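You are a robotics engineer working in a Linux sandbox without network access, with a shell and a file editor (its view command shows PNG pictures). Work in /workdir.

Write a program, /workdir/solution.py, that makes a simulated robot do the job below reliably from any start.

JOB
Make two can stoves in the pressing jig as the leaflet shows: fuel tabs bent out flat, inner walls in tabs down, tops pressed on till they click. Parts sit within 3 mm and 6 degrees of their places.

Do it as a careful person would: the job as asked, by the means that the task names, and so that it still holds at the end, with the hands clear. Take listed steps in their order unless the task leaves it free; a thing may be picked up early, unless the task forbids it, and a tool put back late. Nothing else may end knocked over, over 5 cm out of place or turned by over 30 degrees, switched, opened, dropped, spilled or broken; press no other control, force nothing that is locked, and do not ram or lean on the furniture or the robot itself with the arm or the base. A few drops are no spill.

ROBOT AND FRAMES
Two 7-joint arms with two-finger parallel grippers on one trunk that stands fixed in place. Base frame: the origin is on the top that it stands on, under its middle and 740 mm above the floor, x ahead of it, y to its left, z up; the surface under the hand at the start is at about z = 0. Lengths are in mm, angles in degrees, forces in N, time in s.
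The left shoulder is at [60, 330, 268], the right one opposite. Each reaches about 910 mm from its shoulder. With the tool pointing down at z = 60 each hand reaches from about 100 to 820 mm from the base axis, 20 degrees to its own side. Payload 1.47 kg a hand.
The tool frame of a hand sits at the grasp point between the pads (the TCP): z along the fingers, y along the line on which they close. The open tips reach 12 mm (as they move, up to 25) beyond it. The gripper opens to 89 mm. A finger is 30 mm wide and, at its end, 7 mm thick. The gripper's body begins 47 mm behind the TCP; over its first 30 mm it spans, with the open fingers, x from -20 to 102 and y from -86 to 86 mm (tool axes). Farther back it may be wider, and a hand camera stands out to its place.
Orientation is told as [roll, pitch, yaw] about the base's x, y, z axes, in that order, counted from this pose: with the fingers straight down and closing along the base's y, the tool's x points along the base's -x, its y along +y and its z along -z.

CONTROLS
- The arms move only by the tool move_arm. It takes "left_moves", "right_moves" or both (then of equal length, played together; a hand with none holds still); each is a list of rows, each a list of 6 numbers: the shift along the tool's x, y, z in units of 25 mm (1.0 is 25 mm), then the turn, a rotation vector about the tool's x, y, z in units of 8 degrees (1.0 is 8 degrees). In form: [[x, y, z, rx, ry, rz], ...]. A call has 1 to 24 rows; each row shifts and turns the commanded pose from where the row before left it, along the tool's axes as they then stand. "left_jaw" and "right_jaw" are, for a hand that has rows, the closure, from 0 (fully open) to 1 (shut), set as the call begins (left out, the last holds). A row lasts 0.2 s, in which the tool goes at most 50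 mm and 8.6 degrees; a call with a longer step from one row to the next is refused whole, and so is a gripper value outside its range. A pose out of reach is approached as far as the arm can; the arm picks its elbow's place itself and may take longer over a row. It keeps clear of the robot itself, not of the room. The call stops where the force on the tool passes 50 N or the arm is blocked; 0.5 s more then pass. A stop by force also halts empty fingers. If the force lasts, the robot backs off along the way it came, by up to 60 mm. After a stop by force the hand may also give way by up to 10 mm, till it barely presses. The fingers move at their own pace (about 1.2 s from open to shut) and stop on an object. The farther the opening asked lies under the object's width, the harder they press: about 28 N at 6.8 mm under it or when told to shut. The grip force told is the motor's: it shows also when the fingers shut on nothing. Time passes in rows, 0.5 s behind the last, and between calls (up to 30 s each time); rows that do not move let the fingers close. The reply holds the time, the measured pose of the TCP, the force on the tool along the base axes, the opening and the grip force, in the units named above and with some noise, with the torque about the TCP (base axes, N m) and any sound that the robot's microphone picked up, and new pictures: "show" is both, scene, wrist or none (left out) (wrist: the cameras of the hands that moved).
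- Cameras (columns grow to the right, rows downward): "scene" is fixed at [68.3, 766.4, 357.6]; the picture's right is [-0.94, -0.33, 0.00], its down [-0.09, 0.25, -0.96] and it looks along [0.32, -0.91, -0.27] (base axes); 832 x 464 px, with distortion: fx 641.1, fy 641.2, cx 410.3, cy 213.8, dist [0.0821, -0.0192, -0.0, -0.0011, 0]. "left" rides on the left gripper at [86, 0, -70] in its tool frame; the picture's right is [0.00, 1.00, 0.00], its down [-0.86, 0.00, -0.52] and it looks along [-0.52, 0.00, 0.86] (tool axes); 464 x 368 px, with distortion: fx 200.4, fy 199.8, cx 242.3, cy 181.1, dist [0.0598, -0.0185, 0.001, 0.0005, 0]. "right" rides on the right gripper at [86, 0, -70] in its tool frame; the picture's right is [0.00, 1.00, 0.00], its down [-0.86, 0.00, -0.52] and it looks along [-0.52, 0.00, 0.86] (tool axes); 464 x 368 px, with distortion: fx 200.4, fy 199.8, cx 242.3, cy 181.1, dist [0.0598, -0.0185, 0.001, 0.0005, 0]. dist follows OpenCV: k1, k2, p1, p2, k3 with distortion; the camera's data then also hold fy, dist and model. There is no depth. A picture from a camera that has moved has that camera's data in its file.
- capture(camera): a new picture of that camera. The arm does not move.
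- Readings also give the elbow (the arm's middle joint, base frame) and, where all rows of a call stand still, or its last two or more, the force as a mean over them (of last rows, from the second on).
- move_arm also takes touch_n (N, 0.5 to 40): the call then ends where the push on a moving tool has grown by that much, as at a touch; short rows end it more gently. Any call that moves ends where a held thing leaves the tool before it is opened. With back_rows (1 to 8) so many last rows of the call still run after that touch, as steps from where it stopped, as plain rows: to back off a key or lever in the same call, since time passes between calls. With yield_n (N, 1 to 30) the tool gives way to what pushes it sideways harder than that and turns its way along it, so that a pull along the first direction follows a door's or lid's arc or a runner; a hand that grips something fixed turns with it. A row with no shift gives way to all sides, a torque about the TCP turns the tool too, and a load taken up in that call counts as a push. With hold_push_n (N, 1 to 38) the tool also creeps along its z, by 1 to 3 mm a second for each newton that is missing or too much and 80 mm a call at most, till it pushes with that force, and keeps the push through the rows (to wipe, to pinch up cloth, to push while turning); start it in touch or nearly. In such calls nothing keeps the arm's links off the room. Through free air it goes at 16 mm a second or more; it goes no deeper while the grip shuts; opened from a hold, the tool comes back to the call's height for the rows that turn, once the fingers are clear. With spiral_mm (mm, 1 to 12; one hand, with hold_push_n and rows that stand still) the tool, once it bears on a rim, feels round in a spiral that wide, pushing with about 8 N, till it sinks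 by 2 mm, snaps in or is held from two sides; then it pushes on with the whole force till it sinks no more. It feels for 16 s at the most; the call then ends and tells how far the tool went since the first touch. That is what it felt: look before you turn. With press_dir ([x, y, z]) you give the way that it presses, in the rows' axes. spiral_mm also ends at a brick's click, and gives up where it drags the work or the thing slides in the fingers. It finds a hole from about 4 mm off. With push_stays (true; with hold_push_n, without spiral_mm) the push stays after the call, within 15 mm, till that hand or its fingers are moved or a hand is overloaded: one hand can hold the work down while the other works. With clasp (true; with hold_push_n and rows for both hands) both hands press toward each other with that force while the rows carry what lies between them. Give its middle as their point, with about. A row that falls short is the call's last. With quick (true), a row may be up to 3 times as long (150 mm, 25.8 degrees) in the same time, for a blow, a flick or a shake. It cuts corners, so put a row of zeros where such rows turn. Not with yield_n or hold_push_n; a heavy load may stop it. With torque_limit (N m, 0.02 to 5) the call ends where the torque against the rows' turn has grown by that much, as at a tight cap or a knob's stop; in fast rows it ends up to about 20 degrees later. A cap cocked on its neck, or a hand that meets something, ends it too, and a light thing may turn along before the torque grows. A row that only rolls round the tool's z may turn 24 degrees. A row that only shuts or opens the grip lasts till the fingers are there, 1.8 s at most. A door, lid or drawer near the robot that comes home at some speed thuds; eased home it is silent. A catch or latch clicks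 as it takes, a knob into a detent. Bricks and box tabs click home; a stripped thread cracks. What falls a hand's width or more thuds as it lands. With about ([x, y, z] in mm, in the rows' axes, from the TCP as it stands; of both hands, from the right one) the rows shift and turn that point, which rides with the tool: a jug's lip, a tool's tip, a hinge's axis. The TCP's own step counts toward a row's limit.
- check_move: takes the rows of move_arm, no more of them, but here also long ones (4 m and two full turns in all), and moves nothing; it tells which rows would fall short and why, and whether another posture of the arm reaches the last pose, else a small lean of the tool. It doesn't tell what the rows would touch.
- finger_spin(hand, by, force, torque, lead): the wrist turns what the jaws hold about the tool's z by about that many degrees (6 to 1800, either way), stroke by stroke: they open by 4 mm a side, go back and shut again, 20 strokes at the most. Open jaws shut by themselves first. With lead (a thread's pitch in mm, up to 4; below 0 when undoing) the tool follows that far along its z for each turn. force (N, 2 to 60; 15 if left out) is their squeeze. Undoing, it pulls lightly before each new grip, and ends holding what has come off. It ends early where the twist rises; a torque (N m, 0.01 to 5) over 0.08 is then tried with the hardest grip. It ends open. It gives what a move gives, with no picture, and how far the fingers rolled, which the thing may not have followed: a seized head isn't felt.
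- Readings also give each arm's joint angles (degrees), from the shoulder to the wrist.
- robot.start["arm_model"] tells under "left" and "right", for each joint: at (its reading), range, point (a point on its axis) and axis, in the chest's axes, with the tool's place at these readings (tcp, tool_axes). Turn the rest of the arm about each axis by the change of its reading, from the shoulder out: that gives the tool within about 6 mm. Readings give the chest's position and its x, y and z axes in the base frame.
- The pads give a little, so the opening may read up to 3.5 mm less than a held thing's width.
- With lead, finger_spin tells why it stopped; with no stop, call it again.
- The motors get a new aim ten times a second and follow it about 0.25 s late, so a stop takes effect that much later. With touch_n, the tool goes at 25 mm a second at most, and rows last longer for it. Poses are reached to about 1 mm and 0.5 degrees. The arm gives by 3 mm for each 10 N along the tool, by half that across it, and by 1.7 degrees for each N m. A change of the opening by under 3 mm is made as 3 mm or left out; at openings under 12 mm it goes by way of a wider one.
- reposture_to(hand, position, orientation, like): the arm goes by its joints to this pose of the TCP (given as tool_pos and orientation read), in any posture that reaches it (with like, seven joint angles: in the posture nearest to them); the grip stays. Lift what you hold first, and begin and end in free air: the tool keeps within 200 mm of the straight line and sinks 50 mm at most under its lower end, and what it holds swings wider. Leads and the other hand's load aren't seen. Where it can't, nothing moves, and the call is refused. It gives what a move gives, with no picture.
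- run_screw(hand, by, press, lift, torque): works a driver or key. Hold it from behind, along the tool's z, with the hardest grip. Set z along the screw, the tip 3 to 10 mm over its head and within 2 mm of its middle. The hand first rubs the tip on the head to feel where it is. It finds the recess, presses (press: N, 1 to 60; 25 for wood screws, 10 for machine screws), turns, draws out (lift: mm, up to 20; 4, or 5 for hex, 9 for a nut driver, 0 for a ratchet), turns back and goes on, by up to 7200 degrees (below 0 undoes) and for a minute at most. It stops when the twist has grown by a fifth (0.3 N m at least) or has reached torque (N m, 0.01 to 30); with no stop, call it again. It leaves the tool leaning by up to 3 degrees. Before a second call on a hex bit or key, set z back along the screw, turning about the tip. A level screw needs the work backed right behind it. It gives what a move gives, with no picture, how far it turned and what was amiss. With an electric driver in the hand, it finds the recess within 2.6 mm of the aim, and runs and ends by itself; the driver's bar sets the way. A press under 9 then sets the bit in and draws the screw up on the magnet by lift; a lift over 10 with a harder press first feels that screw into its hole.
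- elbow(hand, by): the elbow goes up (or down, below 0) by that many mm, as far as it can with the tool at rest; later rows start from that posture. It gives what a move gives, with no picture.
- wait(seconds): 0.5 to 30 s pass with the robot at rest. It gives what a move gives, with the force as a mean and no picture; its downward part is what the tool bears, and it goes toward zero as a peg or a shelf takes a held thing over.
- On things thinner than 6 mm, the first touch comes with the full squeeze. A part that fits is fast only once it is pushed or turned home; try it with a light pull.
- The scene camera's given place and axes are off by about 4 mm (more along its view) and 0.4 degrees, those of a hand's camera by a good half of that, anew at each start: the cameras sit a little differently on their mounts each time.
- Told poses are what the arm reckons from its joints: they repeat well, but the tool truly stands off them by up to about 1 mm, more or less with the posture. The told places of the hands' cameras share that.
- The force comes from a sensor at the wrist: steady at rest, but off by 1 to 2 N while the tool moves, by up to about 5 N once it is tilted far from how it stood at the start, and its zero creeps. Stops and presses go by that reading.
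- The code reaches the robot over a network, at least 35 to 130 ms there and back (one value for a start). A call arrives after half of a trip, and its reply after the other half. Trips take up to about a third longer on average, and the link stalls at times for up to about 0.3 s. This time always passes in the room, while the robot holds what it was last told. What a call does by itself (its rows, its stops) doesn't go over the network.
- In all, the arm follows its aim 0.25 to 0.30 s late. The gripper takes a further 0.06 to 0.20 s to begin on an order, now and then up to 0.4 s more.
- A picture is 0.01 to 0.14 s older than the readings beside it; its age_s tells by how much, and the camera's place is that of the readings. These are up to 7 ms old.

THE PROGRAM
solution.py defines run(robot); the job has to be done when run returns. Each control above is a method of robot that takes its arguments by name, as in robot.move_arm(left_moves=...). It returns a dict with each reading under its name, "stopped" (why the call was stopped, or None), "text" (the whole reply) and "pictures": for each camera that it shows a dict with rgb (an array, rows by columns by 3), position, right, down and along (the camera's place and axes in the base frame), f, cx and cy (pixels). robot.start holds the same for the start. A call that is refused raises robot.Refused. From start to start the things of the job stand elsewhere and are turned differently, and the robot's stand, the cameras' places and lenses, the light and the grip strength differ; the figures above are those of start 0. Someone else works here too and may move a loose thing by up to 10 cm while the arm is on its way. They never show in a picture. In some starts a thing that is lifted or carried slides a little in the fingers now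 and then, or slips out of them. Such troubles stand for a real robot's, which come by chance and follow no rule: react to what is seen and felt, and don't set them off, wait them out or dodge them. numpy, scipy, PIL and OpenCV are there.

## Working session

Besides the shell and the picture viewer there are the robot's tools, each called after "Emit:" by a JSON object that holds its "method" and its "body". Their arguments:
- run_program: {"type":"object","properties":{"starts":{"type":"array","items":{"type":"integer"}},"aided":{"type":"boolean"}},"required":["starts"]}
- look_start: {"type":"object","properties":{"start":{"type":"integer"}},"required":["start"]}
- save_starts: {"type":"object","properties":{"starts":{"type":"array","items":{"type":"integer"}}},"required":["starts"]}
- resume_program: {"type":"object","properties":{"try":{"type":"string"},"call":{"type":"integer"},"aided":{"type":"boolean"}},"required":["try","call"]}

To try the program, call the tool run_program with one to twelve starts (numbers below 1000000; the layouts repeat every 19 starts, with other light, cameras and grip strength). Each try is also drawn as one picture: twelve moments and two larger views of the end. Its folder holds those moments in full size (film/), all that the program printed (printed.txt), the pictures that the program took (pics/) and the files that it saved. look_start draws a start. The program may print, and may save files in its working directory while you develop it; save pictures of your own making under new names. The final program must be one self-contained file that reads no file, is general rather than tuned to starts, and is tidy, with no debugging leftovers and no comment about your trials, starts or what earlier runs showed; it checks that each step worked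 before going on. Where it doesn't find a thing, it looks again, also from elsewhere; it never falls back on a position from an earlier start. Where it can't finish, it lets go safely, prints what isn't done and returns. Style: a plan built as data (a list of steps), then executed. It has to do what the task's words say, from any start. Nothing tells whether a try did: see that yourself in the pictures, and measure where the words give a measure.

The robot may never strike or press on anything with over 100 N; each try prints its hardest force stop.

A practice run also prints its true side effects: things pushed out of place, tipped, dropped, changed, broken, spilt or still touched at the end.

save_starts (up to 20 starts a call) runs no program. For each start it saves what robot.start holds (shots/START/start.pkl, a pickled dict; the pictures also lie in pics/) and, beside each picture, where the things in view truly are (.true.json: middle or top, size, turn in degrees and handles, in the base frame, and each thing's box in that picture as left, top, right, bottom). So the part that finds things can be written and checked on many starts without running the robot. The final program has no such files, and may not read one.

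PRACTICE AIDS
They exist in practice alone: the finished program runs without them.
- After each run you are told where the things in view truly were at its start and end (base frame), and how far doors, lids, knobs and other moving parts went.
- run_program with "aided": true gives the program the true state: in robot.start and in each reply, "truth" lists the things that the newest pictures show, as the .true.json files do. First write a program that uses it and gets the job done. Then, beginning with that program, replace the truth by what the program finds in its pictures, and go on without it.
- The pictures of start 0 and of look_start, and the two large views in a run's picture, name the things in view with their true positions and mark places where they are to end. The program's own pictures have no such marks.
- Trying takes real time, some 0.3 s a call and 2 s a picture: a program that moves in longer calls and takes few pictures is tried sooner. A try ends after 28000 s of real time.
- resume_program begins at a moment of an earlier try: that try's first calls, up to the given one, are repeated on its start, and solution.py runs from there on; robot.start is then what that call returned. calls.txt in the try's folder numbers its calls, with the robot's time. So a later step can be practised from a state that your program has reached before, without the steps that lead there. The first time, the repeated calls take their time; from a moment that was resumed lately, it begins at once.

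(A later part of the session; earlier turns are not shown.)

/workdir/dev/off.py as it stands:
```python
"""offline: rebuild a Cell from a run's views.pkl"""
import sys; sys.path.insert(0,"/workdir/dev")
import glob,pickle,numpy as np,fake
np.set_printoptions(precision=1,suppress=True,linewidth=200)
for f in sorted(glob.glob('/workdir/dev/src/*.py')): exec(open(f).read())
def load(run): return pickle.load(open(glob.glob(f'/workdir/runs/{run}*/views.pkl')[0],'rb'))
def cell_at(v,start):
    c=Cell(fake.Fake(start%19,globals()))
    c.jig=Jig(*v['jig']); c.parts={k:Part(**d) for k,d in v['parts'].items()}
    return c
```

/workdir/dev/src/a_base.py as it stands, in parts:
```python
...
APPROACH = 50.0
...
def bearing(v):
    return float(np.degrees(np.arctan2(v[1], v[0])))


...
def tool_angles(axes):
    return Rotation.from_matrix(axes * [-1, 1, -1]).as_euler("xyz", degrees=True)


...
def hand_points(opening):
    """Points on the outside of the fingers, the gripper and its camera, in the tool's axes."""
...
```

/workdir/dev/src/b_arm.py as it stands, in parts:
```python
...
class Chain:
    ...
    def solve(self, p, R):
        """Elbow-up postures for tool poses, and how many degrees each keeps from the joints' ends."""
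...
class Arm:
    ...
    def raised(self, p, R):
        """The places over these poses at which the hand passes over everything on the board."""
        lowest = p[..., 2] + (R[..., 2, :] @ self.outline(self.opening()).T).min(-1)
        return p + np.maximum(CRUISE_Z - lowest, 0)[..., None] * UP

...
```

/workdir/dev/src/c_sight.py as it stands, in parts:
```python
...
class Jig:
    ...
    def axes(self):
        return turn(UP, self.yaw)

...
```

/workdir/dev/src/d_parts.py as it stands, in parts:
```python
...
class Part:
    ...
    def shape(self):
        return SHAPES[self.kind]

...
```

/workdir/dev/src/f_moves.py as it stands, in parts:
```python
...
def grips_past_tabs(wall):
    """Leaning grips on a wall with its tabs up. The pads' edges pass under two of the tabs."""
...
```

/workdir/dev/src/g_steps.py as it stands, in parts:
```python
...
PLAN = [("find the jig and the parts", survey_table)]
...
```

```bash
cd /workdir
grep -v nudge runs/028_start1/log.txt | grep -v "pic with\|refit 3\|held over" | cut -c1-200 | sed -n '14,200p'
```

```text
[192] ===== seat the green bottom in its well 270.9
[206] jig True 3 right shift [1.2 0.5] err [0.6 0. ] yaw -0.04 
[206] measure True green bottom at [ 441.4 -250.6   21.7] tilt 0.0 | err [ 0.4  0.4 -1.3] true tilt 0 
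[211]   refit 1 found 0.97 green bottom at [ 440.8 -250.3   21.7] tilt 0.1 | err [-0.2  0.7 -1.3] true tilt 0
[216] hold right green bottom 59.2 rpy [  0.  -0. 180.] [-0.3 -0.  21.6] [ 17.3   6.   -5.5 145.5   1.4  28.7  10.6]
[221]   refit 1 found 1.00 green bottom at [334.5 -40.   91.1] tilt 0.5 | err [-0.5  0.  -0.9] true tilt 0
[221] jig True 1 right shift [-1.1  0.2] err [-0.5  0.3] yaw 0.02 
[255] jig True 3 right shift [0.2 0.3] err [-0.2  0.6] yaw -0.06 
[255] measure True green bottom at [334.9 -39.3  41.7] tilt 0.3 | err [-0.1 -0.3 -1.3] true tilt 0 
[255] ===== seat the yellow bottom in its well 354.1
[267] jig True 3 right shift [ 0.3 -0.4] err [0.1 0.1] yaw 0.02 
[267] measure True yellow bottom at [438.9 -83.7  22. ] tilt 0.0 | err [-0.1  0.3 -1. ] true tilt 0 
[271]   refit 1 found 0.62 yellow bottom at [438.7 -83.8  22. ] tilt 0.0 | err [-0.3  0.2 -1. ] true tilt 0
[276] hold right yellow bottom 59.6 rpy [ -0.   0. 180.] [ 0.3 -0.  22.2] [ 32.6  14.8   0.4 132.7  -0.2  32.4  33.2]
[281]   refit 1 found 0.98 yellow bottom at [ 334.4 -169.5   90.8] tilt 1.2 | err [-0.6  0.5 -1.2] true tilt 0
[281] jig True 1 right shift [-0.2 -0.6] err [-0.1 -0.5] yaw -0.03 
[317] jig True 3 right shift [0.1 0.8] err [0.  0.4] yaw -0.06 
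[317] measure True yellow bottom at [ 334.7 -169.9   42. ] tilt 0.4 | err [-0.3  0.1 -1. ] true tilt 0 
[317] ===== turn the green wall tabs down 431.9
[330] jig True 3 right shift [-0.5  0.2] err [-0.5  0.6] yaw -0.04 
[330] measure True green wall at [264.8  85.3  26.2] tilt 0.0 | err [-0.2  0.3 -0.8] true tilt 0 az err 1 tabs [25.0, 25.0, 25.0] [[1.23, 0.79, 0.98], [1.18, 0.71, 0.87], [0.79, 0.65, 0.66]]
[334]   refit 1 found 0.53 green wall at [262.9  82.4  26.2] tilt 0.1 | err [-2.1 -2.6 -0.8] true tilt 0 az err 1 tabs [25.0, 25.0, 25.0]
[338] hold right green wall 42.5 rpy [  -0.    30.  -127.3] [ 8.  -0.  22.1] [  41.1   13.6   15.9  139.5 -115.9    6.1  117.6]
[348] hold left green wall 42.5 rpy [ 90.  -30.2 180. ] [ 0.6  0.  16.4] [  8.1   8.3  11.9 145.2 107.1  79.7 -34.7]
[354]   refit 1 found 0.86 green wall at [395.  106.   50.9] tilt 179.4 | err [0.  0.  0.9] true tilt 179 az err -2 tabs [25.0, 25.0, 25.0]
[373] jig True 3 left shift [-0.1 -1.3] err [-0.6 -0.7] yaw 0.03 
[373] measure True green wall at [394.2 104.6  27. ] tilt 180.0 | err [-0.8 -0.4  0. ] true tilt 180 az err 1 tabs [25.0, 25.0, 25.0] [[0.55, 0.45, 0.63], [0.53, 0.54, 0.67], [0.6, 0.57, 0.63]]
[373] ===== bend tab 1 of the green wall flat 515.9
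[377]   refit 1 found 0.79 green wall at [394.7 104.2  27.1] tilt 180.0 | err [-0.3 -0.8  0.1] true tilt 180 az err 1 tabs [25.0, 25.0, 25.0]
[380] hold left green wall 42.5 rpy [  0.   -0.  153.1] [ 0.1  0.  16.9] [ 31.5   7.7   2.4 143.   -0.9  29.2   7.6]
[385]   refit 1 found 0.82 green wall at [ 415.1 -103.2   92.9] tilt 151.2 | err [-0.9 -1.2 -0.1] true tilt 152 az err -0 tabs [25.0, 25.0, 25.0]
[385] SLID [ 2.8 -0.  -3.6] 1.4deg green wall at [ 415.1 -103.2   92.9] tilt 152.0 | err [-0.9 -1.2 -0.1] true tilt 152 az err -1 tabs [25.0, 25.0, 25.0]
[385] jig True 1 left shift [0.  0.5] err [-0.6 -0.2] yaw -0.16 
[410] over 0.8
[443]   refit 1 found 0.80 green wall at [395.5 105.5  53.6] tilt 179.5 | err [ 0.5 -0.5  0.6] true tilt 180 az err 1 tabs [25.0, 92.7, 25.0]
[450] ===== bend tab 2 of the green wall flat 612.7
[463] jig True 3 left shift [-0.5 -0.1] err [-1.1 -0.3] yaw -0.02 
[463] measure True green wall at [392.  106.2  27.3] tilt 180.0 | err [ 0.  -0.8  0.3] true tilt 180 az err -1 tabs [25.0, 92.5, 25.0] [[0.5, 0.56, 0.37], [0.76, 0.63, 0.64], [0.83, 0.7, 0.6]]
[467]   refit 1 found 0.85 green wall at [392.2 105.7  27.4] tilt 179.9 | err [ 0.2 -1.3  0.4] true tilt 180 az err -1 tabs [25.0, 92.5, 25.0]
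[470] hold left green wall 42.5 rpy [  0.  -0. 135.] [-0.2  0.  16.9] [ 25.8   7.4   8.  143.4  -2.4  29.2  -9. ]
[475]   refit 1 found 0.83 green wall at [ 413.6 -105.5   89.8] tilt 152.5 | err [-0.4  0.5  0.8] true tilt 152 az err 1 tabs [25.0, 92.5, 25.0]
[475] jig True 1 left shift [ 0.3 -0.1] err [-0.7 -0.4] yaw -0.14 
[501] over 0.4
[536]   refit 1 found 0.88 green wall at [394.4 104.3  52.6] tilt 179.8 | err [0.4 0.3 0.6] true tilt 179 az err 0 tabs [100.9, 92.5, 25.0]
[543] ===== bend tab 3 of the green wall flat 735.0
[556] jig True 3 left shift [-1.2  0.1] err [-0.9 -0.3] yaw -0.05 
[556] measure True green wall at [394.7 103.6  27.4] tilt 180.0 | err [-0.3 -0.4  0.4] true tilt 180 az err 3 tabs [100.9, 92.5, 25.0] [[0.33, 0.49, 0.57], [0.79, 0.76, 0.58], [0.83, 0.75, 0.71]]
[560]   refit 1 found 0.81 green wall at [395.3 103.3  27.5] tilt 179.9 | err [ 0.3 -0.7  0.5] true tilt 180 az err 3 tabs [100.9, 92.5, 25.0]
[563] hold left green wall 42.5 rpy [  0.    0.  137.7] [-0.3  0.  17.1] [ 28.2   7.9   5.7 142.6  -1.7  29.6  -6.9]
[568]   refit 1 found 0.91 green wall at [ 412.5 -106.    89.6] tilt 152.2 | err [-0.5 -0.   0.6] true tilt 152 az err 4 tabs [100.9, 92.5, 25.0]
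[568] jig True 1 left shift [ 0.5 -0.2] err [-0.4 -0.5] yaw -0.14 
[596] over 0.5
[628]   refit 1 found 0.85 green wall at [393.9 103.5  52.3] tilt 179.7 | err [-0.1 -0.5  0.3] true tilt 179 az err 3 tabs [100.9, 92.5, 89.8]
[635] ===== turn the yellow wall tabs down 853.1
[649] jig True 3 right shift [-0.1  0.4] err [ 0.5 -0. ] yaw 0.03 
[649] measure True yellow wall at [ 265.3 -294.7   25.4] tilt 0.0 | err [ 0.3  0.3 -1.6] true tilt 0 az err 1 tabs [25.0, 25.0, 25.0] [[0.27, 1.35, 1.62], [0.25, 1.3, 1.69], [0.18, 0.88, 1.04]]
[653]   refit 1 found 0.70 yellow wall at [ 263.6 -294.6   25.5] tilt 0.1 | err [-1.4  0.4 -1.5] true tilt 0 az err 1 tabs [25.0, 25.0, 25.0]
[656] hold right yellow wall 42.5 rpy [  0.  -30.  172.7] [-8.  -0.  21.9] [  0.4   0.2   3.3 152.5   6.3  56.9   6. ]
[663] hold left yellow wall 42.5 rpy [  61.7  -26.8 -166.4] [ 0.3  0.  16.3] [ 23.1  -6.    6.  143.   93.1  52.7 -11.7]
[669]   refit 1 found 0.85 yellow wall at [362.5 203.3  52.3] tilt 179.6 | err [-0.5  0.3 -0.7] true tilt 179 az err -1 tabs [25.0, 25.0, 25.0]
[669] SLID [ 2. -0. -0.] 0.5deg yellow wall at [362.4 203.4  52.3] tilt 179.6 | err [-0.6  0.4 -0.7] true tilt 179 az err -1 tabs [25.0, 25.0, 25.0]
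[689] jig False 3 left shift [0. 0.] err [ 0.5 -0. ] yaw 0.03 
[689] measure True yellow wall at [363.3 204.4  26.9] tilt 180.0 | err [-0.7 -0.6 -0.1] true tilt 180 az err -1 tabs [25.0, 25.0, 25.0] [[0.47, 0.54, 0.43], [0.49, 0.58, 0.51], [0.64, 0.59, 0.55]]
[689] ===== bend tab 1 of the yellow wall flat 934.2
[693]   refit 1 found 0.67 yellow wall at [363.5 203.9  27. ] tilt 180.0 | err [-0.5 -1.1 -0. ] true tilt 180 az err -1 tabs [25.0, 25.0, 25.0]
[696] hold left yellow wall 42.5 rpy [ -0.    0.  120.1] [ 0.1  0.  16.6] [ 20.   -4.    2.5 157.9   0.7  26.  -38.1]
[701]   refit 1 found 0.88 yellow wall at [ 413.  -105.4   90. ] tilt 150.9 | err [-0.  -0.4 -0. ] true tilt 152 az err -4 tabs [25.0, 25.0, 25.0]
[701] jig True 1 left shift [-0.6 -0.7] err [-0.2 -0.7] yaw -0.14 
[727] over 1.2
[758]   refit 1 found 0.88 yellow wall at [363.8 203.9  52.7] tilt 179.8 | err [-0.2 -0.1  0.7] true tilt 180 az err -1 tabs [25.0, 94.6, 25.0]
[768] ===== bend tab 2 of the yellow wall flat 1036.7
[781] jig False 3 left shift [0. 0.] err [-0.2 -0.7] yaw -0.14 
[781] measure True yellow wall at [364.8 203.8  26.9] tilt 180.0 | err [-0.2 -0.2 -0.1] true tilt 180 az err 2 tabs [25.0, 94.6, 25.0] [[0.45, 0.61, 0.26], [0.75, 0.68, 0.52], [0.77, 0.68, 0.59]]
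[785]   refit 1 found 0.80 yellow wall at [365.  203.9  27. ] tilt 179.9 | err [ 0.  -0.1  0. ] true tilt 180 az err 2 tabs [25.0, 94.6, 25.0]
[788] hold left yellow wall 42.5 rpy [  -0.     0.  -176.8] [ 0.1  0.  16.9] [ 21.4  -3.6   1.2 157.4  -0.1  26.4  25.8]
[793]   refit 1 found 0.83 yellow wall at [ 412.4 -106.2   90.5] tilt 152.6 | err [-0.6 -0.2  0.5] true tilt 152 az err 3 tabs [25.0, 94.6, 25.0]
[793] jig True 1 left shift [-0.6 -0.2] err [-0.7 -0.9] yaw -0.14 
[811] over 0.7
[839]   refit 1 found 0.87 yellow wall at [373.6 203.7  52.8] tilt 179.8 | err [-0.4 -0.3  0.8] true tilt 180 az err 2 tabs [93.1, 94.6, 25.0]
[849] ===== bend tab 3 of the yellow wall flat 1141.8
[862] jig True 3 left shift [-1.   0.1] err [-0.7 -0.8] yaw -0.10 
[862] measure True yellow wall at [374.2 203.3  26.8] tilt 180.0 | err [-0.8 -0.7 -0.2] true tilt 180 az err 2 tabs [93.1, 94.6, 25.0] [[0.49, 0.5, 0.47], [0.88, 1.08, 0.47], [0.9, 1.15, 0.51]]
[866]   refit 1 found 0.71 yellow wall at [374.6 202.9  26.9] tilt 179.9 | err [-0.4 -1.1 -0.1] true tilt 180 az err 2 tabs [93.1, 94.6, 25.0]
[871] hold left yellow wall 42.5 rpy [  0.   -0.  134.8] [-0.1 -0.  16.3] [ 20.1  -2.1   1.9 155.9  -0.3  26.2 -22.8]
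[876]   refit 1 found 0.86 yellow wall at [ 411.1 -105.3   90.2] tilt 152.7 | err [-0.9 -0.3  0.2] true tilt 152 az err 4 tabs [93.1, 94.6, 25.0]
[876] jig True 1 left shift [ 0.7 -0.1] err [-0.  -0.9] yaw -0.19 
[891] over 1.2
[917]   refit 1 found 0.88 yellow wall at [373.4 205.4  54.6] tilt 178.4 | err [-0.6 -0.6 -0.4] true tilt 178 az err 1 tabs [93.1, 94.6, 73.2]
[917] SLID [ 1.4  0.  -2.4] 1.3deg yellow wall at [373.5 205.4  54.6] tilt 178.6 | err [-0.5 -0.6 -0.4] true tilt 178 az err 1 tabs [93.1, 94.6, 73.2]
[926] ===== put the green wall into its bottom 1243.5
[939] jig True 3 left shift [-1.4 -0.1] err [-1.4 -0.9] yaw -0.06 
[939] measure True green wall at [394.4 103.2  27.5] tilt 180.0 | err [-0.6 -0.8  0.5] true tilt 180 az err 3 tabs [100.9, 92.5, 89.8] [[0.47, 0.36, 0.49], [1.23, 0.77, 0.78], [1.37, 0.81, 0.82]]
[943]   refit 1 found 0.80 green wall at [393.9 103.   27.4] tilt 179.9 | err [-1.1 -1.   0.4] true tilt 180 az err 3 tabs [100.9, 92.5, 89.8]
[948] hold left green wall 42.5 rpy [-0. -0. 30.] [-0.9  0.  32.8] [  26.6    5.3    7.6  142.5   -1.2   32.2 -115. ]
[953]   refit 1 found 0.83 green wall at [331.  -41.4 107.1] tilt 179.4 | err [-1.  -0.4 -0.9] true tilt 180 az err 3 tabs [100.9, 92.5, 89.8]
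[953] jig True 1 left shift [0.1 0.4] err [-1.4 -0.5] yaw -0.17 
[987] jig True 3 left shift [ 0.2 -0.5] err [-1.1 -1.1] yaw -0.03 
[987] measure True green wall at [331.1 -41.1  48.1] tilt 179.5 | err [-0.9 -0.1  0.1] true tilt 180 az err 3 tabs [100.9, 92.5, 89.8] [[0.09, 0.12, 0.26], [0.3, 0.42, 0.45], [0.48, 0.53, 0.55]]
[987] ===== put the yellow wall into its bottom 1324.7
[999] jig False 3 left shift [0. 0.] err [-1.1 -1.1] yaw -0.03 
[999] measure True yellow wall at [373.7 204.3  27. ] tilt 180.0 | err [-0.3 -0.7  0. ] true tilt 180 az err -1 tabs [93.1, 94.6, 73.2] [[0.49, 0.56, 0.44], [0.76, 0.96, 0.72], [0.76, 1.3, 0.66]]
[1003]   refit 1 found 0.75 yellow wall at [373.  204.2  27. ] tilt 179.9 | err [-1.  -0.8  0. ] true tilt 180 az err -1 tabs [93.1, 94.6, 73.2]
[1008] hold left yellow wall 42.5 rpy [-0. -0. 15.] [ 0.  -0.  32.1] [  21.9   -5.5   -0.1  155.7   -0.2   29.9 -143.2]
[1013]   refit 1 found 0.76 yellow wall at [ 330.8 -171.1  108.3] tilt 178.8 | err [-1.2 -0.1  0.3] true tilt 180 az err -1 tabs [93.1, 94.6, 73.2]
[1013] jig True 1 left shift [0.1 0.1] err [-1.  -0.9] yaw -0.11 
[1049] jig True 3 left shift [0. 0.] err [-1.  -0.9] yaw -0.18 
[1049] measure True yellow wall at [ 331.  -171.8   48.1] tilt 178.3 | err [-1.  -0.8  0.1] true tilt 180 az err -1 tabs [93.1, 94.6, 73.6] [[0.45, 0.14, 0.24], [0.97, 0.22, 0.38], [1.42, 0.3, 0.39]]
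[1049] ===== put the green top on 1409.8
[1061] jig False 3 left shift [0. 0.] err [-1.  -0.9] yaw -0.18 
[1061] measure True green top at [255.1 213.9  26.7] tilt 0.0 | err [ 0.1 -0.1 -0.3] true tilt 0 
[1065]   refit 1 found 0.95 green top at [254.5 213.7  26.7] tilt 0.1 | err [-0.5 -0.3 -0.3] true tilt 0
[1070] hold left green top 56.3 rpy [ -0.   0. -15.] [ 0.3  0.  17.6] [  32.4  -25.9   -2.3  177.2   -2.3   28.8 -162.6]
[1075]   refit 1 found 0.78 green top at [331.4 -40.2 116.4] tilt 3.3 | err [ 0.4 -0.2 -0.6] true tilt 0
[1075] SLID [-0.6 -0.  -3.1] 3.1deg green top at [331.4 -40.2 116.4] tilt 3.3 | err [ 0.4 -0.2 -0.6] true tilt 0
[1075] jig True 1 left shift [-0.1  0.2] err [-1.1 -0.7] yaw -0.14 
[1110] jig True 3 left shift [-0.1 -0.3] err [-1.2 -1. ] yaw -0.06 
[1110] measure True green top at [330.2 -41.1  57.6] tilt 0.3 | err [-0.8 -0.1 -0.4] true tilt 0 
[1110] ===== press the green top till it clicks 1488.3
[1133] HEARD snap
[1138] pressed 14.6
[1150] jig True 3 right shift [0.8 0.9] err [-0.4 -0.1] yaw -0.02 
[1150] measure True green top at [330.6 -41.4  55.9] tilt 0.6 | err [-0.4 -0.4 -1.1] true tilt 0 
[1150] ===== put the yellow top on 1545.8
[1162] jig False 3 right shift [0. 0.] err [-0.4 -0.1] yaw -0.02 
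[1162] measure True yellow top at [ 335.3 -404.4   25.9] tilt 0.0 | err [ 0.3  0.6 -1.1] true tilt 0 
[1166]   refit 1 found 0.76 yellow top at [ 335.1 -404.4   25.9] tilt 0.0 | err [ 0.1  0.6 -1.1] true tilt 0
[1171] hold right yellow top 56.9 rpy [-0. -0. 15.] [ 0.3 -0.  17. ] [-16.2 -11.6   1.3 166.2   0.5  25.6 149.6]
[1176]   refit 1 found 0.83 yellow top at [ 331.5 -169.7  113.6] tilt 1.2 | err [-0.5  0.3 -0.4] true tilt 0
[1176] jig True 1 right shift [-0.1  0.2] err [-0.5  0. ] yaw -0.03 
[1207] jig False 3 right shift [0. 0.] err [-0.5  0. ] yaw -0.03 
[1207] measure True yellow top at [ 332.1 -168.7   57.4] tilt 0.4 | err [ 0.1  0.3 -0.6] true tilt 0 
[1207] ===== press the yellow top till it clicks 1616.0
[1230] HEARD snap
[1235] pressed 18.4
[1247] jig True 3 right shift [0.2 0.2] err [-0.3  0.2] yaw -0.06 
[1247] measure True yellow top at [ 330.5 -170.    56.1] tilt 0.3 | err [-0.5  1.  -0.9] true tilt 0 
[1249] END 46.600563684
```

View /workdir/runs/028_start1/film.png

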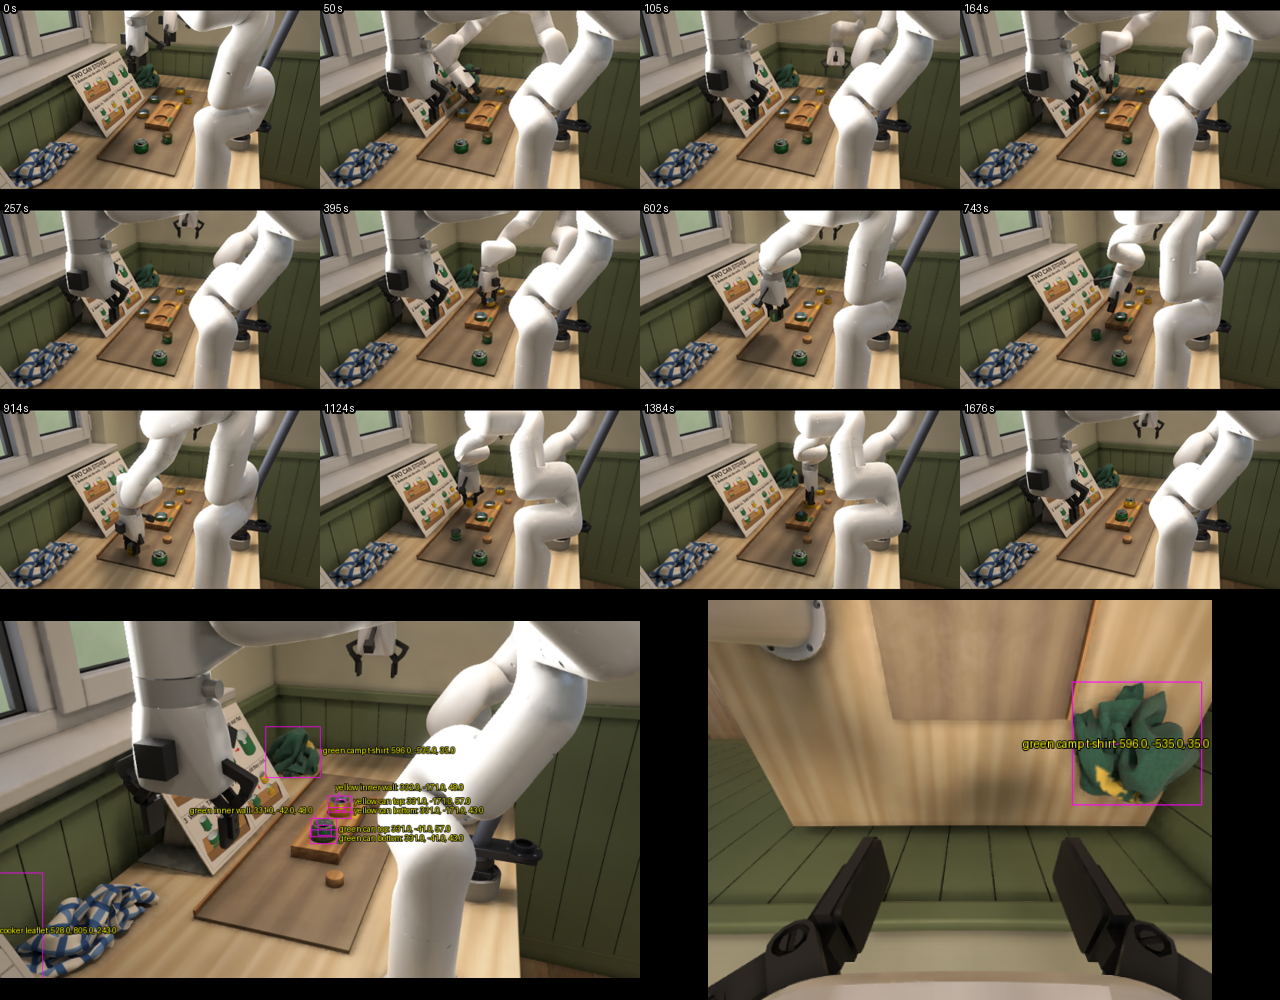

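```bash
cd /workdir; awk -F'[][]' '$2>=876 && $2<=917' runs/028_start1/log.txt | cut -c1-150; echo; awk -F'[][]' '$2>=501 && $2<=536' runs/028_start1/log.txt | cut -c1-150; grep "pic with" runs/028_start1/log.txt | cut -c1-110
```

```text
[876] pic with yellow wall at [ 411.1 -105.4   90.2] tilt 152.0 | err [-0.9 -0.4  0.2] true tilt 152 az err 3 tabs [93.1, 94.6, 25.0]
[876]   refit 1 found 0.86 yellow wall at [ 411.1 -105.3   90.2] tilt 152.7 | err [-0.9 -0.3  0.2] true tilt 152 az err 4 tabs [93.1, 94.6, 25.0]
[876] jig True 1 left shift [ 0.7 -0.1] err [-0.  -0.9] yaw -0.19 
[881]    nudge [ 0.   0.  -1.2] at [ 419.  -106.7   63.4] F [ 0.   0.1 -0. ] M [  0. -90.  10.] [ 411.4 -106.8   49. ]
[882]    nudge [ 0.   0.  -1.2] at [ 418.8 -107.    61.6] F [ 0.1 -0.  -0.1] M [ 20. -80.   0.] [ 411.2 -107.1   47.2]
[883]    nudge [ 0.  -0.  -1.2] at [ 418.8 -106.7   60.8] F [0.3 0.  0.2] M [  0. -60.  10.] [ 411.2 -106.8   46.4]
[884]    nudge [ 0.   0.  -1.2] at [ 419.  -106.8   60.6] F [0.2 0.2 2.1] M [-20.  10.  10.] [ 411.3 -106.9   46.2]
[885]    nudge [ 0.  -0.  -1.5] at [ 419.1 -106.7   60.5] F [ 0.6 -1.   3.7] M [20. 40. 30.] [ 411.4 -106.8   46.1]
[886]    nudge [ 0.2 -0.  -1.5] at [ 420.1 -107.    59.7] F [0.8 0.1 6.1] M [ 50. 110.  10.] [ 412.4 -107.1   45.4]
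[887]    nudge [ 0.2 -0.  -0.8] at [ 420.2 -107.    59.6] F [0.9 0.  7.1] M [ 50. 150. -10.] [ 412.5 -107.1   45.3]
[888]    nudge [ 0.3 -0.  -0.5] at [ 420.3 -107.    59.5] F [0.8 0.  7.2] M [ 70. 150. -20.] [ 412.6 -107.1   45.2]
[889]    nudge [ 0.3 -0.  -0.4] at [ 420.8 -106.2   55.7] F [0.6 0.  7. ] M [40. 30.  0.] [ 413.1 -106.3   41.4]
[890]    nudge [-0.2  0.  -0.5] at [ 421.  -106.3   55.2] F [1.4 0.  3.8] M [30. 40.  0.] [ 413.3 -106.4   40.9]
[891]    nudge [ 0.1 -0.  -0.8] at [ 420.8 -106.7   54.4] F [ 1.3 -0.   3.7] M [20. 30.  0.] [ 413.1 -106.8   40. ]
[891] over 1.2
[895]    nudge [ 0.  0. -1.] at [ 401.3 -106.4   75.1] F [-0.1  0.   0.2] M [ 70. -90.  10.] [ 401.3 -106.5   58.8]
[896]    nudge [-0.  0. -1.] at [ 401.3 -106.2   74.3] F [-0.   0.   0.2] M [ 50. -70.  10.] [ 401.3 -106.3   58. ]
[897]    nudge [-0.  0. -1.] at [ 401.1 -106.3   73.2] F [ 0.  -0.   0.2] M [ 60. -80.  10.] [ 401.1 -106.4   56.9]
[898]    nudge [ 0. -0. -1.] at [ 401.3 -106.4   72.7] F [0.  0.1 1.1] M [ 50. -60.  20.] [ 401.3 -106.5   56.4]
[899]    nudge [ 0.  0. -1.] at [ 401.3 -106.4   72.7] F [-0.2  0.6  2.8] M [ 40. -20.  10.] [ 401.2 -106.5   56.4]
[902]    nudge [-0. -0. -3.] at [ 409.2 -106.4   71.3] F [-0.   0.2  0.2] M [ 20. -70.  10.] [ 409.2 -106.5   55. ]
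[903]    nudge [-0.  -0.  -0.7] at [ 409.1 -106.3   70.4] F [-0.1  0.1  0.3] M [ 40. -90.  20.] [ 409.1 -106.4   54.1]
[904]    nudge [-0.  -0.  -0.7] at [ 409.2 -106.4   70.4] F [-0.1  0.2  0.3] M [ 30. -90.  10.] [ 409.2 -106.5   54.1]
[905]    nudge [-0.  -0.  -0.7] at [ 409.  -106.4   69.3] F [-0.   0.1  0.4] M [ 50. -60.  20.] [ 409.  -106.5   53. ]
[906]    nudge [-0.  -0.  -0.7] at [ 409.2 -106.6   68.3] F [-0.1 -0.   0.4] M [ 70. -80.  10.] [ 409.2 -106.7   52. ]
[907]    nudge [-0.  -0.  -0.7] at [ 409.2 -106.6   68.3] F [-0.1  0.   0.4] M [ 50. -80.  10.] [ 409.2 -106.7   52. ]
[908]    nudge [-0.  -0.  -0.7] at [ 409.  -106.7   67.8] F [-0.1  0.   1.6] M [ 60. -30.  20.] [ 409.  -106.8   51.5]
[909]    nudge [-0.  -0.  -0.7] at [ 409.  -106.7   67.7] F [-0.1  0.   2.8] M [ 60. -20.  10.] [ 408.9 -106.8   51.4]
[910]    nudge [-0.  -0.  -0.7] at [ 409.2 -107.    67.4] F [-0.2  0.2  4.2] M [40.  0. 10.] [ 409.1 -107.1   51.1]
[911]    nudge [-0.  -0.  -0.7] at [ 409.2 -107.1   67.4] F [-0.1  0.1  4.1] M [50.  0. 10.] [ 409.1 -107.2   51.1]
[912]    nudge [-0.  -0.  -0.7] at [ 409.5 -107.1   65.8] F [0.1 0.3 3.7] M [20. 20. 10.] [ 409.4 -107.2   49.5]
[917] pic with yellow wall at [373.1 204.   52.2] tilt 179.8 | err [-0.9 -2.  -2.8] true tilt 178 az err 1 tabs [93.1, 94.6, 73.2]
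[917]   refit 1 found 0.88 yellow wall at [373.4 205.4  54.6] tilt 178.4 | err [-0.6 -0.6 -0.4] true tilt 178 az err 1 tabs [93.1, 94.6, 73.2]
[917] SLID [ 1.4  0.  -2.4] 1.3deg yellow wall at [373.5 205.4  54.6] tilt 178.6 | err [-0.5 -0.6 -0.4] true tilt 178 az err 1 tabs [93.1, 94.6, 73.2]

[501]    nudge [-0.   0.  -0.8] at [ 424.2 -106.2   55.1] F [ 1.1 -0.2  7.3] M [ 20. 340. -10.] [ 416.2 -106.4   40.2]
[501] over 0.4
[507]    nudge [ 0.  0. -1.] at [ 404.5 -105.3   75.9] F [-0.1 -0.  -0. ] M [20. 80. 10.] [ 404.5 -105.4   59. ]
[508]    nudge [-0. -0. -1.] at [ 404.5 -105.1   74.7] F [-0.2 -0.1 -0.1] M [30. 60. 10.] [ 404.5 -105.2   57.8]
[509]    nudge [-0. -0. -1.] at [ 404.4 -105.3   73.8] F [-0.1 -0.1 -0.1] M [30. 90.  0.] [ 404.4 -105.4   56.9]
[510]    nudge [-0. -0. -1.] at [ 404.6 -105.4   73.5] F [ 0.  -0.1  1.4] M [-10. 100.  20.] [ 404.5 -105.6   56.6]
[511]    nudge [ 0. -0. -1.] at [ 404.7 -105.5   73.5] F [-0.7  1.1  4.4] M [ 60. 150. -20.] [ 404.6 -105.7   56.6]
[515]    nudge [-0. -0. -3.] at [ 412.3 -105.1   71.9] F [-0.1 -0.  -0.2] M [ 10. 100.  10.] [ 412.3 -105.2   55. ]
[516]    nudge [-0.  -0.  -0.7] at [ 412.3 -105.    70.9] F [-0.  -0.   0.1] M [ 20. 100.  10.] [ 412.3 -105.1   54. ]
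[517]    nudge [-0.  -0.  -0.7] at [ 412.3 -105.    70.9] F [-0.1 -0.   0. ] M [ 20. 100.  10.] [ 412.3 -105.1   54. ]
[518]    nudge [-0.  -0.  -0.7] at [ 412.5 -105.2   70.9] F [-0.1  0.1  2.1] M [ 20. 160.   0.] [ 412.4 -105.4   54. ]
[519]    nudge [-0.  -0.  -0.7] at [ 412.6 -105.3   70.8] F [-0.6  0.8  4.4] M [ 40. 220. -10.] [ 412.5 -105.5   53.9]
[520]    nudge [-0.  -0.  -0.7] at [ 412.6 -105.4   70.8] F [-0.4  0.5  4.3] M [ 30. 220. -10.] [ 412.5 -105.6   53.9]
[521]    nudge [-0.  -0.  -0.7] at [ 412.8 -105.8   70.9] F [-0.   1.6  6. ] M [ 70. 250. -30.] [ 412.7 -106.    54. ]
[522]    nudge [-0.  -0.  -0.7] at [ 413.2 -106.2   70.5] F [-1.2  1.9  7.3] M [ 50. 310. -40.] [ 413.1 -106.4   53.6]
[523]    nudge [-0.  -0.  -0.7] at [ 413.2 -106.3   70.6] F [0.2 0.8 7.1] M [ 50. 260. -20.] [ 413.1 -106.5   53.7]
[524]    nudge [-0.  -0.  -0.7] at [ 413.2 -106.4   70.1] F [0.1 1.1 8.1] M [ 60. 280. -20.] [ 413.1 -106.6   53.2]
[525]    nudge [-0.  -0.  -0.7] at [ 413.6 -106.6   69.1] F [0.2 0.9 7.7] M [ 60. 250. -10.] [ 413.5 -106.8   52.2]
[526]    nudge [-0.  -0.  -0.7] at [ 413.6 -106.4   68.7] F [0.4 0.8 7.2] M [ 30. 250. -10.] [ 413.5 -106.6   51.8]
[527]    nudge [-0.  -0.  -0.7] at [ 413.7 -106.6   67.7] F [0.3 0.7 7.2] M [ 30. 240. -10.] [ 413.6 -106.8   50.8]
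[528]    nudge [-0.  -0.  -0.7] at [ 413.8 -106.7   67.6] F [-0.2  1.3  8.3] M [ 30. 300. -20.] [ 413.7 -106.9   50.7]
[529]    nudge [-0.  -0.  -0.7] at [ 413.8 -106.8   67.6] F [-0.2  1.1  8.4] M [ 30. 280. -20.] [ 413.7 -107.    50.7]
[530]    nudge [-0.  -0.  -0.7] at [ 413.8 -106.8   67.2] F [0.4 0.1 8.8] M [ 50. 260.  10.] [ 413.7 -107.    50.3]
[531]    nudge [-0.  -0.  -0.7] at [ 413.7 -107.1   66.7] F [0.4 0.1 8.8] M [ 50. 280.   0.] [ 413.6 -107.3   49.8]
[536] pic with green wall at [394.2 104.6  51.6] tilt 180.0 | err [ 0.2  0.6 -0.4] true tilt 179 az err 0 tabs [100.9, 92.5, 25.0]
[536]   refit 1 found 0.88 green wall at [394.4 104.3  52.6] tilt 179.8 | err [0.4 0.3 0.6] true tilt 179 az err 0 tabs [100.9, 92.5, 25.0]
[221] pic with green bottom at [335.4 -39.8  91.3] tilt 0.0 | err [ 0.4  0.2 -0.7] true tilt 0
[281] pic with yellow bottom at [ 334.8 -170.1   91.2] tilt 0.1 | err [-0.2 -0.1 -0.8] true tilt 0
[354] pic with green wall at [394.9 106.   51.9] tilt 179.8 | err [-0.1 -0.   1.9] true tilt 179 az err -2 tab
[385] pic with green wall at [ 413.5 -106.    89.8] tilt 152.0 | err [-2.5 -4.  -3.2] true tilt 152 az err -0 
[443] pic with green wall at [394.9 105.1  52.4] tilt 180.0 | err [-0.1 -0.9 -0.6] true tilt 180 az err 1 tabs
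[475] pic with green wall at [ 413.4 -105.3   89.3] tilt 152.1 | err [-0.6  0.7  0.3] true tilt 152 az err 0 t
[536] pic with green wall at [394.2 104.6  51.6] tilt 180.0 | err [ 0.2  0.6 -0.4] true tilt 179 az err 0 tabs
[568] pic with green wall at [ 412.6 -105.3   89.8] tilt 152.0 | err [-0.4  0.7  0.8] true tilt 152 az err 4 t
[628] pic with green wall at [394.2 104.   51.6] tilt 179.9 | err [ 0.2 -0.  -0.4] true tilt 179 az err 3 tabs
[669] pic with yellow wall at [363.4 205.1  52.2] tilt 179.8 | err [ 0.4  2.1 -0.8] true tilt 179 az err -1 ta
[701] pic with yellow wall at [ 412.8 -104.8   90.2] tilt 151.9 | err [-0.2  0.2  0.2] true tilt 152 az err -4
[758] pic with yellow wall at [363.6 203.9  51.8] tilt 179.9 | err [-0.4 -0.1 -0.2] true tilt 180 az err -1 ta
[793] pic with yellow wall at [ 412.3 -105.6   90.2] tilt 152.1 | err [-0.7  0.4  0.2] true tilt 152 az err 2 
[839] pic with yellow wall at [373.5 204.   51.7] tilt 179.9 | err [-0.5  0.  -0.3] true tilt 180 az err 2 tab
[876] pic with yellow wall at [ 411.1 -105.4   90.2] tilt 152.0 | err [-0.9 -0.4  0.2] true tilt 152 az err 3 
[917] pic with yellow wall at [373.1 204.   52.2] tilt 179.8 | err [-0.9 -2.  -2.8] true tilt 178 az err 1 tab
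[953] pic with green wall at [331.  -40.9 108.1] tilt 179.8 | err [-1.   0.1  0.1] true tilt 180 az err 3 tabs
[1013] pic with yellow wall at [ 331.  -170.6  108.3] tilt 179.7 | err [-1.   0.4  0.3] true tilt 180 az err -
[1075] pic with green top at [330.8 -40.3 113.4] tilt 0.2 | err [-0.2 -0.3 -3.6] true tilt 0
[1176] pic with yellow top at [ 331.9 -169.7  113.3] tilt 0.3 | err [-0.1  0.3 -0.7] true tilt 0
```

```bash
cd /workdir/dev
cat > /tmp/a.py <<'E'
exec(open('/workdir/dev/off.py').read())
V=load('028_start4'); v=V[-1]; c=cell_at(v,4)
for p in c.parts.values(): print(p,p.middle,bearing(p.axes[:,0]))
part=c.parts['green','wall']; grips=grips_past_tabs(part)
some=np.flatnonzero(grips.opening==56)[::2]
for arm in c.arms:
    before = grips.p + APPROACH * grips.approach
    ms=[arm.chain.solve(p,grips.R) for p in (arm.raised(before, grips.R),before,grips.p)]
    outline = np.vstack([hand_points(56), hand_points(part.shape.width)])
    room=np.min([c.room(None, grips.p + back * grips.approach, grips.R, outline, part) for back in (0, 15, 30, APPROACH)], 0)
    for i in some: print(arm.name,tool_angles(grips.R[i]),np.array([m[1][i] for m in ms]),ms[2][0][i],room[i].round(1))
print(c.arms[0].chain.range.T)
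E
python3 /tmp/a.py
python3 - <<'E'
import json,glob
for n in range(19):
    t={}
    for c in('scene','left','right'):
        for x in json.load(open(f'/workdir/shots/{n}/pics/000_{c}.true.json'))['things']: t[x['name']]=x
    j=t['pressing jig']['centre']
    print(n,'jig',j[:2],' '.join(f"{k[0]}{k.split()[-1][0]}{[int(a) for a in t[k]['centre'][:2]]}" for k in sorted(t) if 'can ' in k or 'inner' in k))
E
```

```text
green top [311.3 378.6  26.2] 16.707133756458404
yellow top [ 335.4 -254.5   26.4] 16.697204063960374
green bottom [334.5 110.4  43.6] 46.79093815377576
yellow bottom [335.1 -20.1  42.3] 16.61248171521249
green wall [209.1 251.6  27.2] 37.685747642806064
yellow wall [ 194.3 -168.5   26.5] 73.6994661635588
left [ 0.  30.  37.7] [15.9 14.1 12.2] [   2.4  -14.9    0.   168.8   23.9   52.5 -159. ] -3.5
left [  -0.   -30.  -142.3] [15.9 14.1 12.2] [  2.4 -14.9   0.  168.8  23.9  52.5  21. ] -3.5
left [ 0.  20.  37.7] [10.4  8.4  5.5] [   8.4  -26.3    0.   175.5   19.8   46.7 -149.5] -2.8
left [  -0.   -20.  -142.3] [10.4  8.4  5.5] [  8.4 -26.3   0.  175.5  19.8  46.7  30.5] -2.8
left [ 0.  40.  37.7] [16.6 14.3  9.6] [  -2.5   -3.9    0.   161.9   25.6   59.1 -165.4] -5.1
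left [  -0.   -40.  -142.3] [22.2 20.  19.1] [ -2.5  -3.9   0.  161.9  25.6  59.1  14.6] -5.1
left [ -0.   30.  157.7] [-180.  -180.  -144.1] [ -40.8   -6.3    0.  -147.1  -37.2  -47.6  -32.7] -37.2
left [  0.  -30.  -22.3] [-180.  -180.  -144.1] [ -40.9   -6.4    0.  -147.1  -37.2  -47.6  147.3] -55.8
left [ -0.   20.  157.7] [-156.6 -180.  -180. ] [  33.9  -72.5    0.  -157.3   -3.1   31.7   13.2] -34.0
left [  0.  -20.  -22.3] [-156.6 -180.  -180. ] [  33.9  -72.5    0.  -157.3   -3.1   31.7 -166.8] -48.8
left [ -0.   40.  157.7] [-180.  -180.  -136.6] [   9.9  -43.1    0.  -139.6  -13.2  -37.4    1. ] -37.9
left [  0.  -40.  -22.3] [-180.  -180.  -136.6] [   9.9  -43.1    0.  -139.6  -13.2  -37.4 -179. ] -58.2
left [  0.   30.  -82.3] [17.8 16.3 12.4] [ 49.3 -12.1   0.  166.  -19.8  53.6 162.6] -2.3
left [ -0.  -30.   97.7] [18.7 16.9 15. ] [ 49.3 -12.1   0.  166.  -19.8  53.6 -17.4] -2.3
left [  0.   20.  -82.3] [12.5 10.6  7.8] [ 44.3 -23.4   0.  173.2 -16.6  47.4 155.1] -2.2
left [ -0.  -20.   97.7] [12.5 10.6  7.8] [ 44.3 -23.4   0.  173.2 -16.6  47.4 -24.9] -2.2
left [  0.   40.  -82.3] [12.9 11.1  7.4] [ 53.2  -1.4   0.  158.8 -21.1  60.6 167.6] -3.9
left [ -0.  -40.   97.7] [25.4 23.2 22.2] [ 53.2  -1.4   0.  158.8 -21.1  60.6 -12.4] -3.9
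right [ 0.  30.  37.7] [-180.  -180.    25.8] [  68.3   76.7    0.    25.3   15.2  103.9 -149.2] -3.5
right [  -0.   -30.  -142.3] [-180.  -180.    26.8] [ 68.2  77.6   0.   23.8  15.2 104.6  31. ] -3.5
right [ 0.  20.  37.7] [24.2 24.2 23.7] [  70.6   55.6    0.    62.    10.9   79.6 -150.7] -2.8
right [  -0.   -20.  -142.3] [24.2 24.2 23.7] [70.6 55.7  0.  61.9 10.9 79.6 29.3] -2.8
right [ 0.  40.  37.7] [-180. -180. -180.] [  66.7   73.7    0.    33.8   18.1  107.8 -151.4] -5.1
right [  -0.   -40.  -142.3] [-180. -180. -180.] [ 66.7  73.7   0.   33.8  18.1 107.8  28.6] -5.1
right [ -0.   30.  157.7] [-22.3 -21.9 -20.5] [ 86.8  46.4   0.   82.2 -31.2  65.6 125.9] -37.2
right [  0.  -30.  -22.3] [-22.4 -21.9 -20.6] [ 86.9  46.5   0.   82.2 -31.2  65.6 -54.1] -55.8
right [ -0.   20.  157.7] [-12.3 -12.2 -11.5] [ 83.5  42.3   0.   87.4 -22.8  58.1 119.3] -34.0
right [  0.  -20.  -22.3] [-12.4 -12.2 -11.5] [ 83.5  42.3   0.   87.4 -22.8  58.1 -60.7] -48.8
right [ -0.   40.  157.7] [-31.4 -30.3 -28.3] [ 90.1  51.7   0.   76.1 -38.2  74.  130.5] -37.9
right [  0.  -40.  -22.3] [-31.7 -30.3 -28.3] [ 90.1  51.7   0.   76.1 -38.2  74.  -49.5] -58.2
right [  0.   30.  -82.3] [10.6  8.3  5.2] [ 77.6  28.7   0.  118.8  67.9  10.7 -85.2] -2.3
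right [ -0.  -30.   97.7] [10.6  8.3  5.2] [ 77.6  28.7   0.  118.8  68.   10.7  94.8] -2.3
right [  0.   20.  -82.3] [15.2 14.6 11.8] [ 75.   28.3   0.  117.9  26.8  17.  -47.3] -2.2
right [ -0.  -20.   97.7] [15.2 14.6 11.8] [ 75.   28.3   0.  117.9  26.9  17.  132.7] -2.2
right [  0.   40.  -82.3] [7.6 7.4 8.7] [  76.1   29.3    0.   117.   107.1   14.3 -124.4] -3.9
right [ -0.  -40.   97.7] [8.1 7.5 8.7] [ 76.1  29.3   0.  117.  107.1  14.3  55.6] -3.9
[[-175. -116. -175.   -3. -175.  -95. -175.]
 [ 175.  118.  175.  181.  175.  178.  175.]]
0 jig [335.0, -55.0] gb[449, -75] gt[352, 288] gw[201, 151] yb[443, 27] yt[335, -355] yw[170, -256]
1 jig [335.0, -105.0] gb[441, -251] gt[345, 169] gw[265, 85] yb[439, -84] yt[335, -405] yw[265, -295]
2 jig [335.0, -155.0] gb[440, -101] gt[319, 274] gw[199, 26] yb[444, 5] yt[335, -455] yw[194, -329]
3 jig [335.0, -55.0] gb[444, -125] gt[325, 300] gw[200, 156] yb[395, 145] yt[335, -355] yw[172, -252]
4 jig [335.0, 45.0] gb[442, -112] gt[311, 379] gw[209, 252] yb[441, 137] yt[335, -255] yw[194, -169]
5 jig [285.0, -5.0] gb[398, -53] gt[264, 321] gw[150, 186] yb[319, 171] yt[285, -305] yw[125, -198]
6 jig [285.0, -155.0] gb[397, -114] gt[262, 212] gw[124, 45] yb[339, 62] yt[285, -455] yw[215, -345]
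7 jig [335.0, -55.0] gb[432, -252] gt[347, 357] gw[265, 135] yb[365, 143] yt[335, -355] yw[265, -245]
8 jig [335.0, 45.0] gb[425, -152] gt[303, 411] gw[265, 235] yb[421, 255] yt[335, -255] yw[176, -152]
9 jig [335.0, -55.0] gb[358, -245] gt[317, 219] gw[221, 149] yb[442, -77] yt[335, -355] yw[192, -262]
10 jig [285.0, -105.0] gb[329, -285] gt[261, 289] gw[125, 84] yb[380, 111] yt[285, -405] yw[215, -295]
11 jig [335.0, -55.0] gb[395, -255] gt[338, 329] gw[265, 135] yb[351, 155] yt[315, -235] yw[188, -230]
12 jig [335.0, 45.0] gb[331, -137] gt[300, 364] gw[214, 222] yb[436, 86] yt[335, -255] yw[226, -138]
13 jig [335.0, -105.0] gb[436, -218] gt[362, 285] gw[228, 99] yb[358, 88] yt[335, -405] yw[265, -295]
14 jig [335.0, -55.0] gb[377, -244] gt[349, 230] gw[165, 152] yb[445, -30] yt[335, -355] yw[205, -247]
15 jig [335.0, -55.0] gb[358, -234] gt[353, 334] gw[203, 120] yb[340, 142] yt[335, -355] yw[222, -242]
16 jig [335.0, -155.0] gb[446, -289] gt[315, 214] gw[227, 47] yb[440, -157] yt[335, -455] yw[193, -338]
17 jig [335.0, -55.0] gb[437, -96] gt[335, 245] gw[203, 118] yb[448, 20] yt[335, -355] yw[265, -245]
18 jig [335.0, 45.0] gb[433, -143] gt[354, 362] gw[265, 235] yb[380, 228] yt[335, -255] yw[265, -145]
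```

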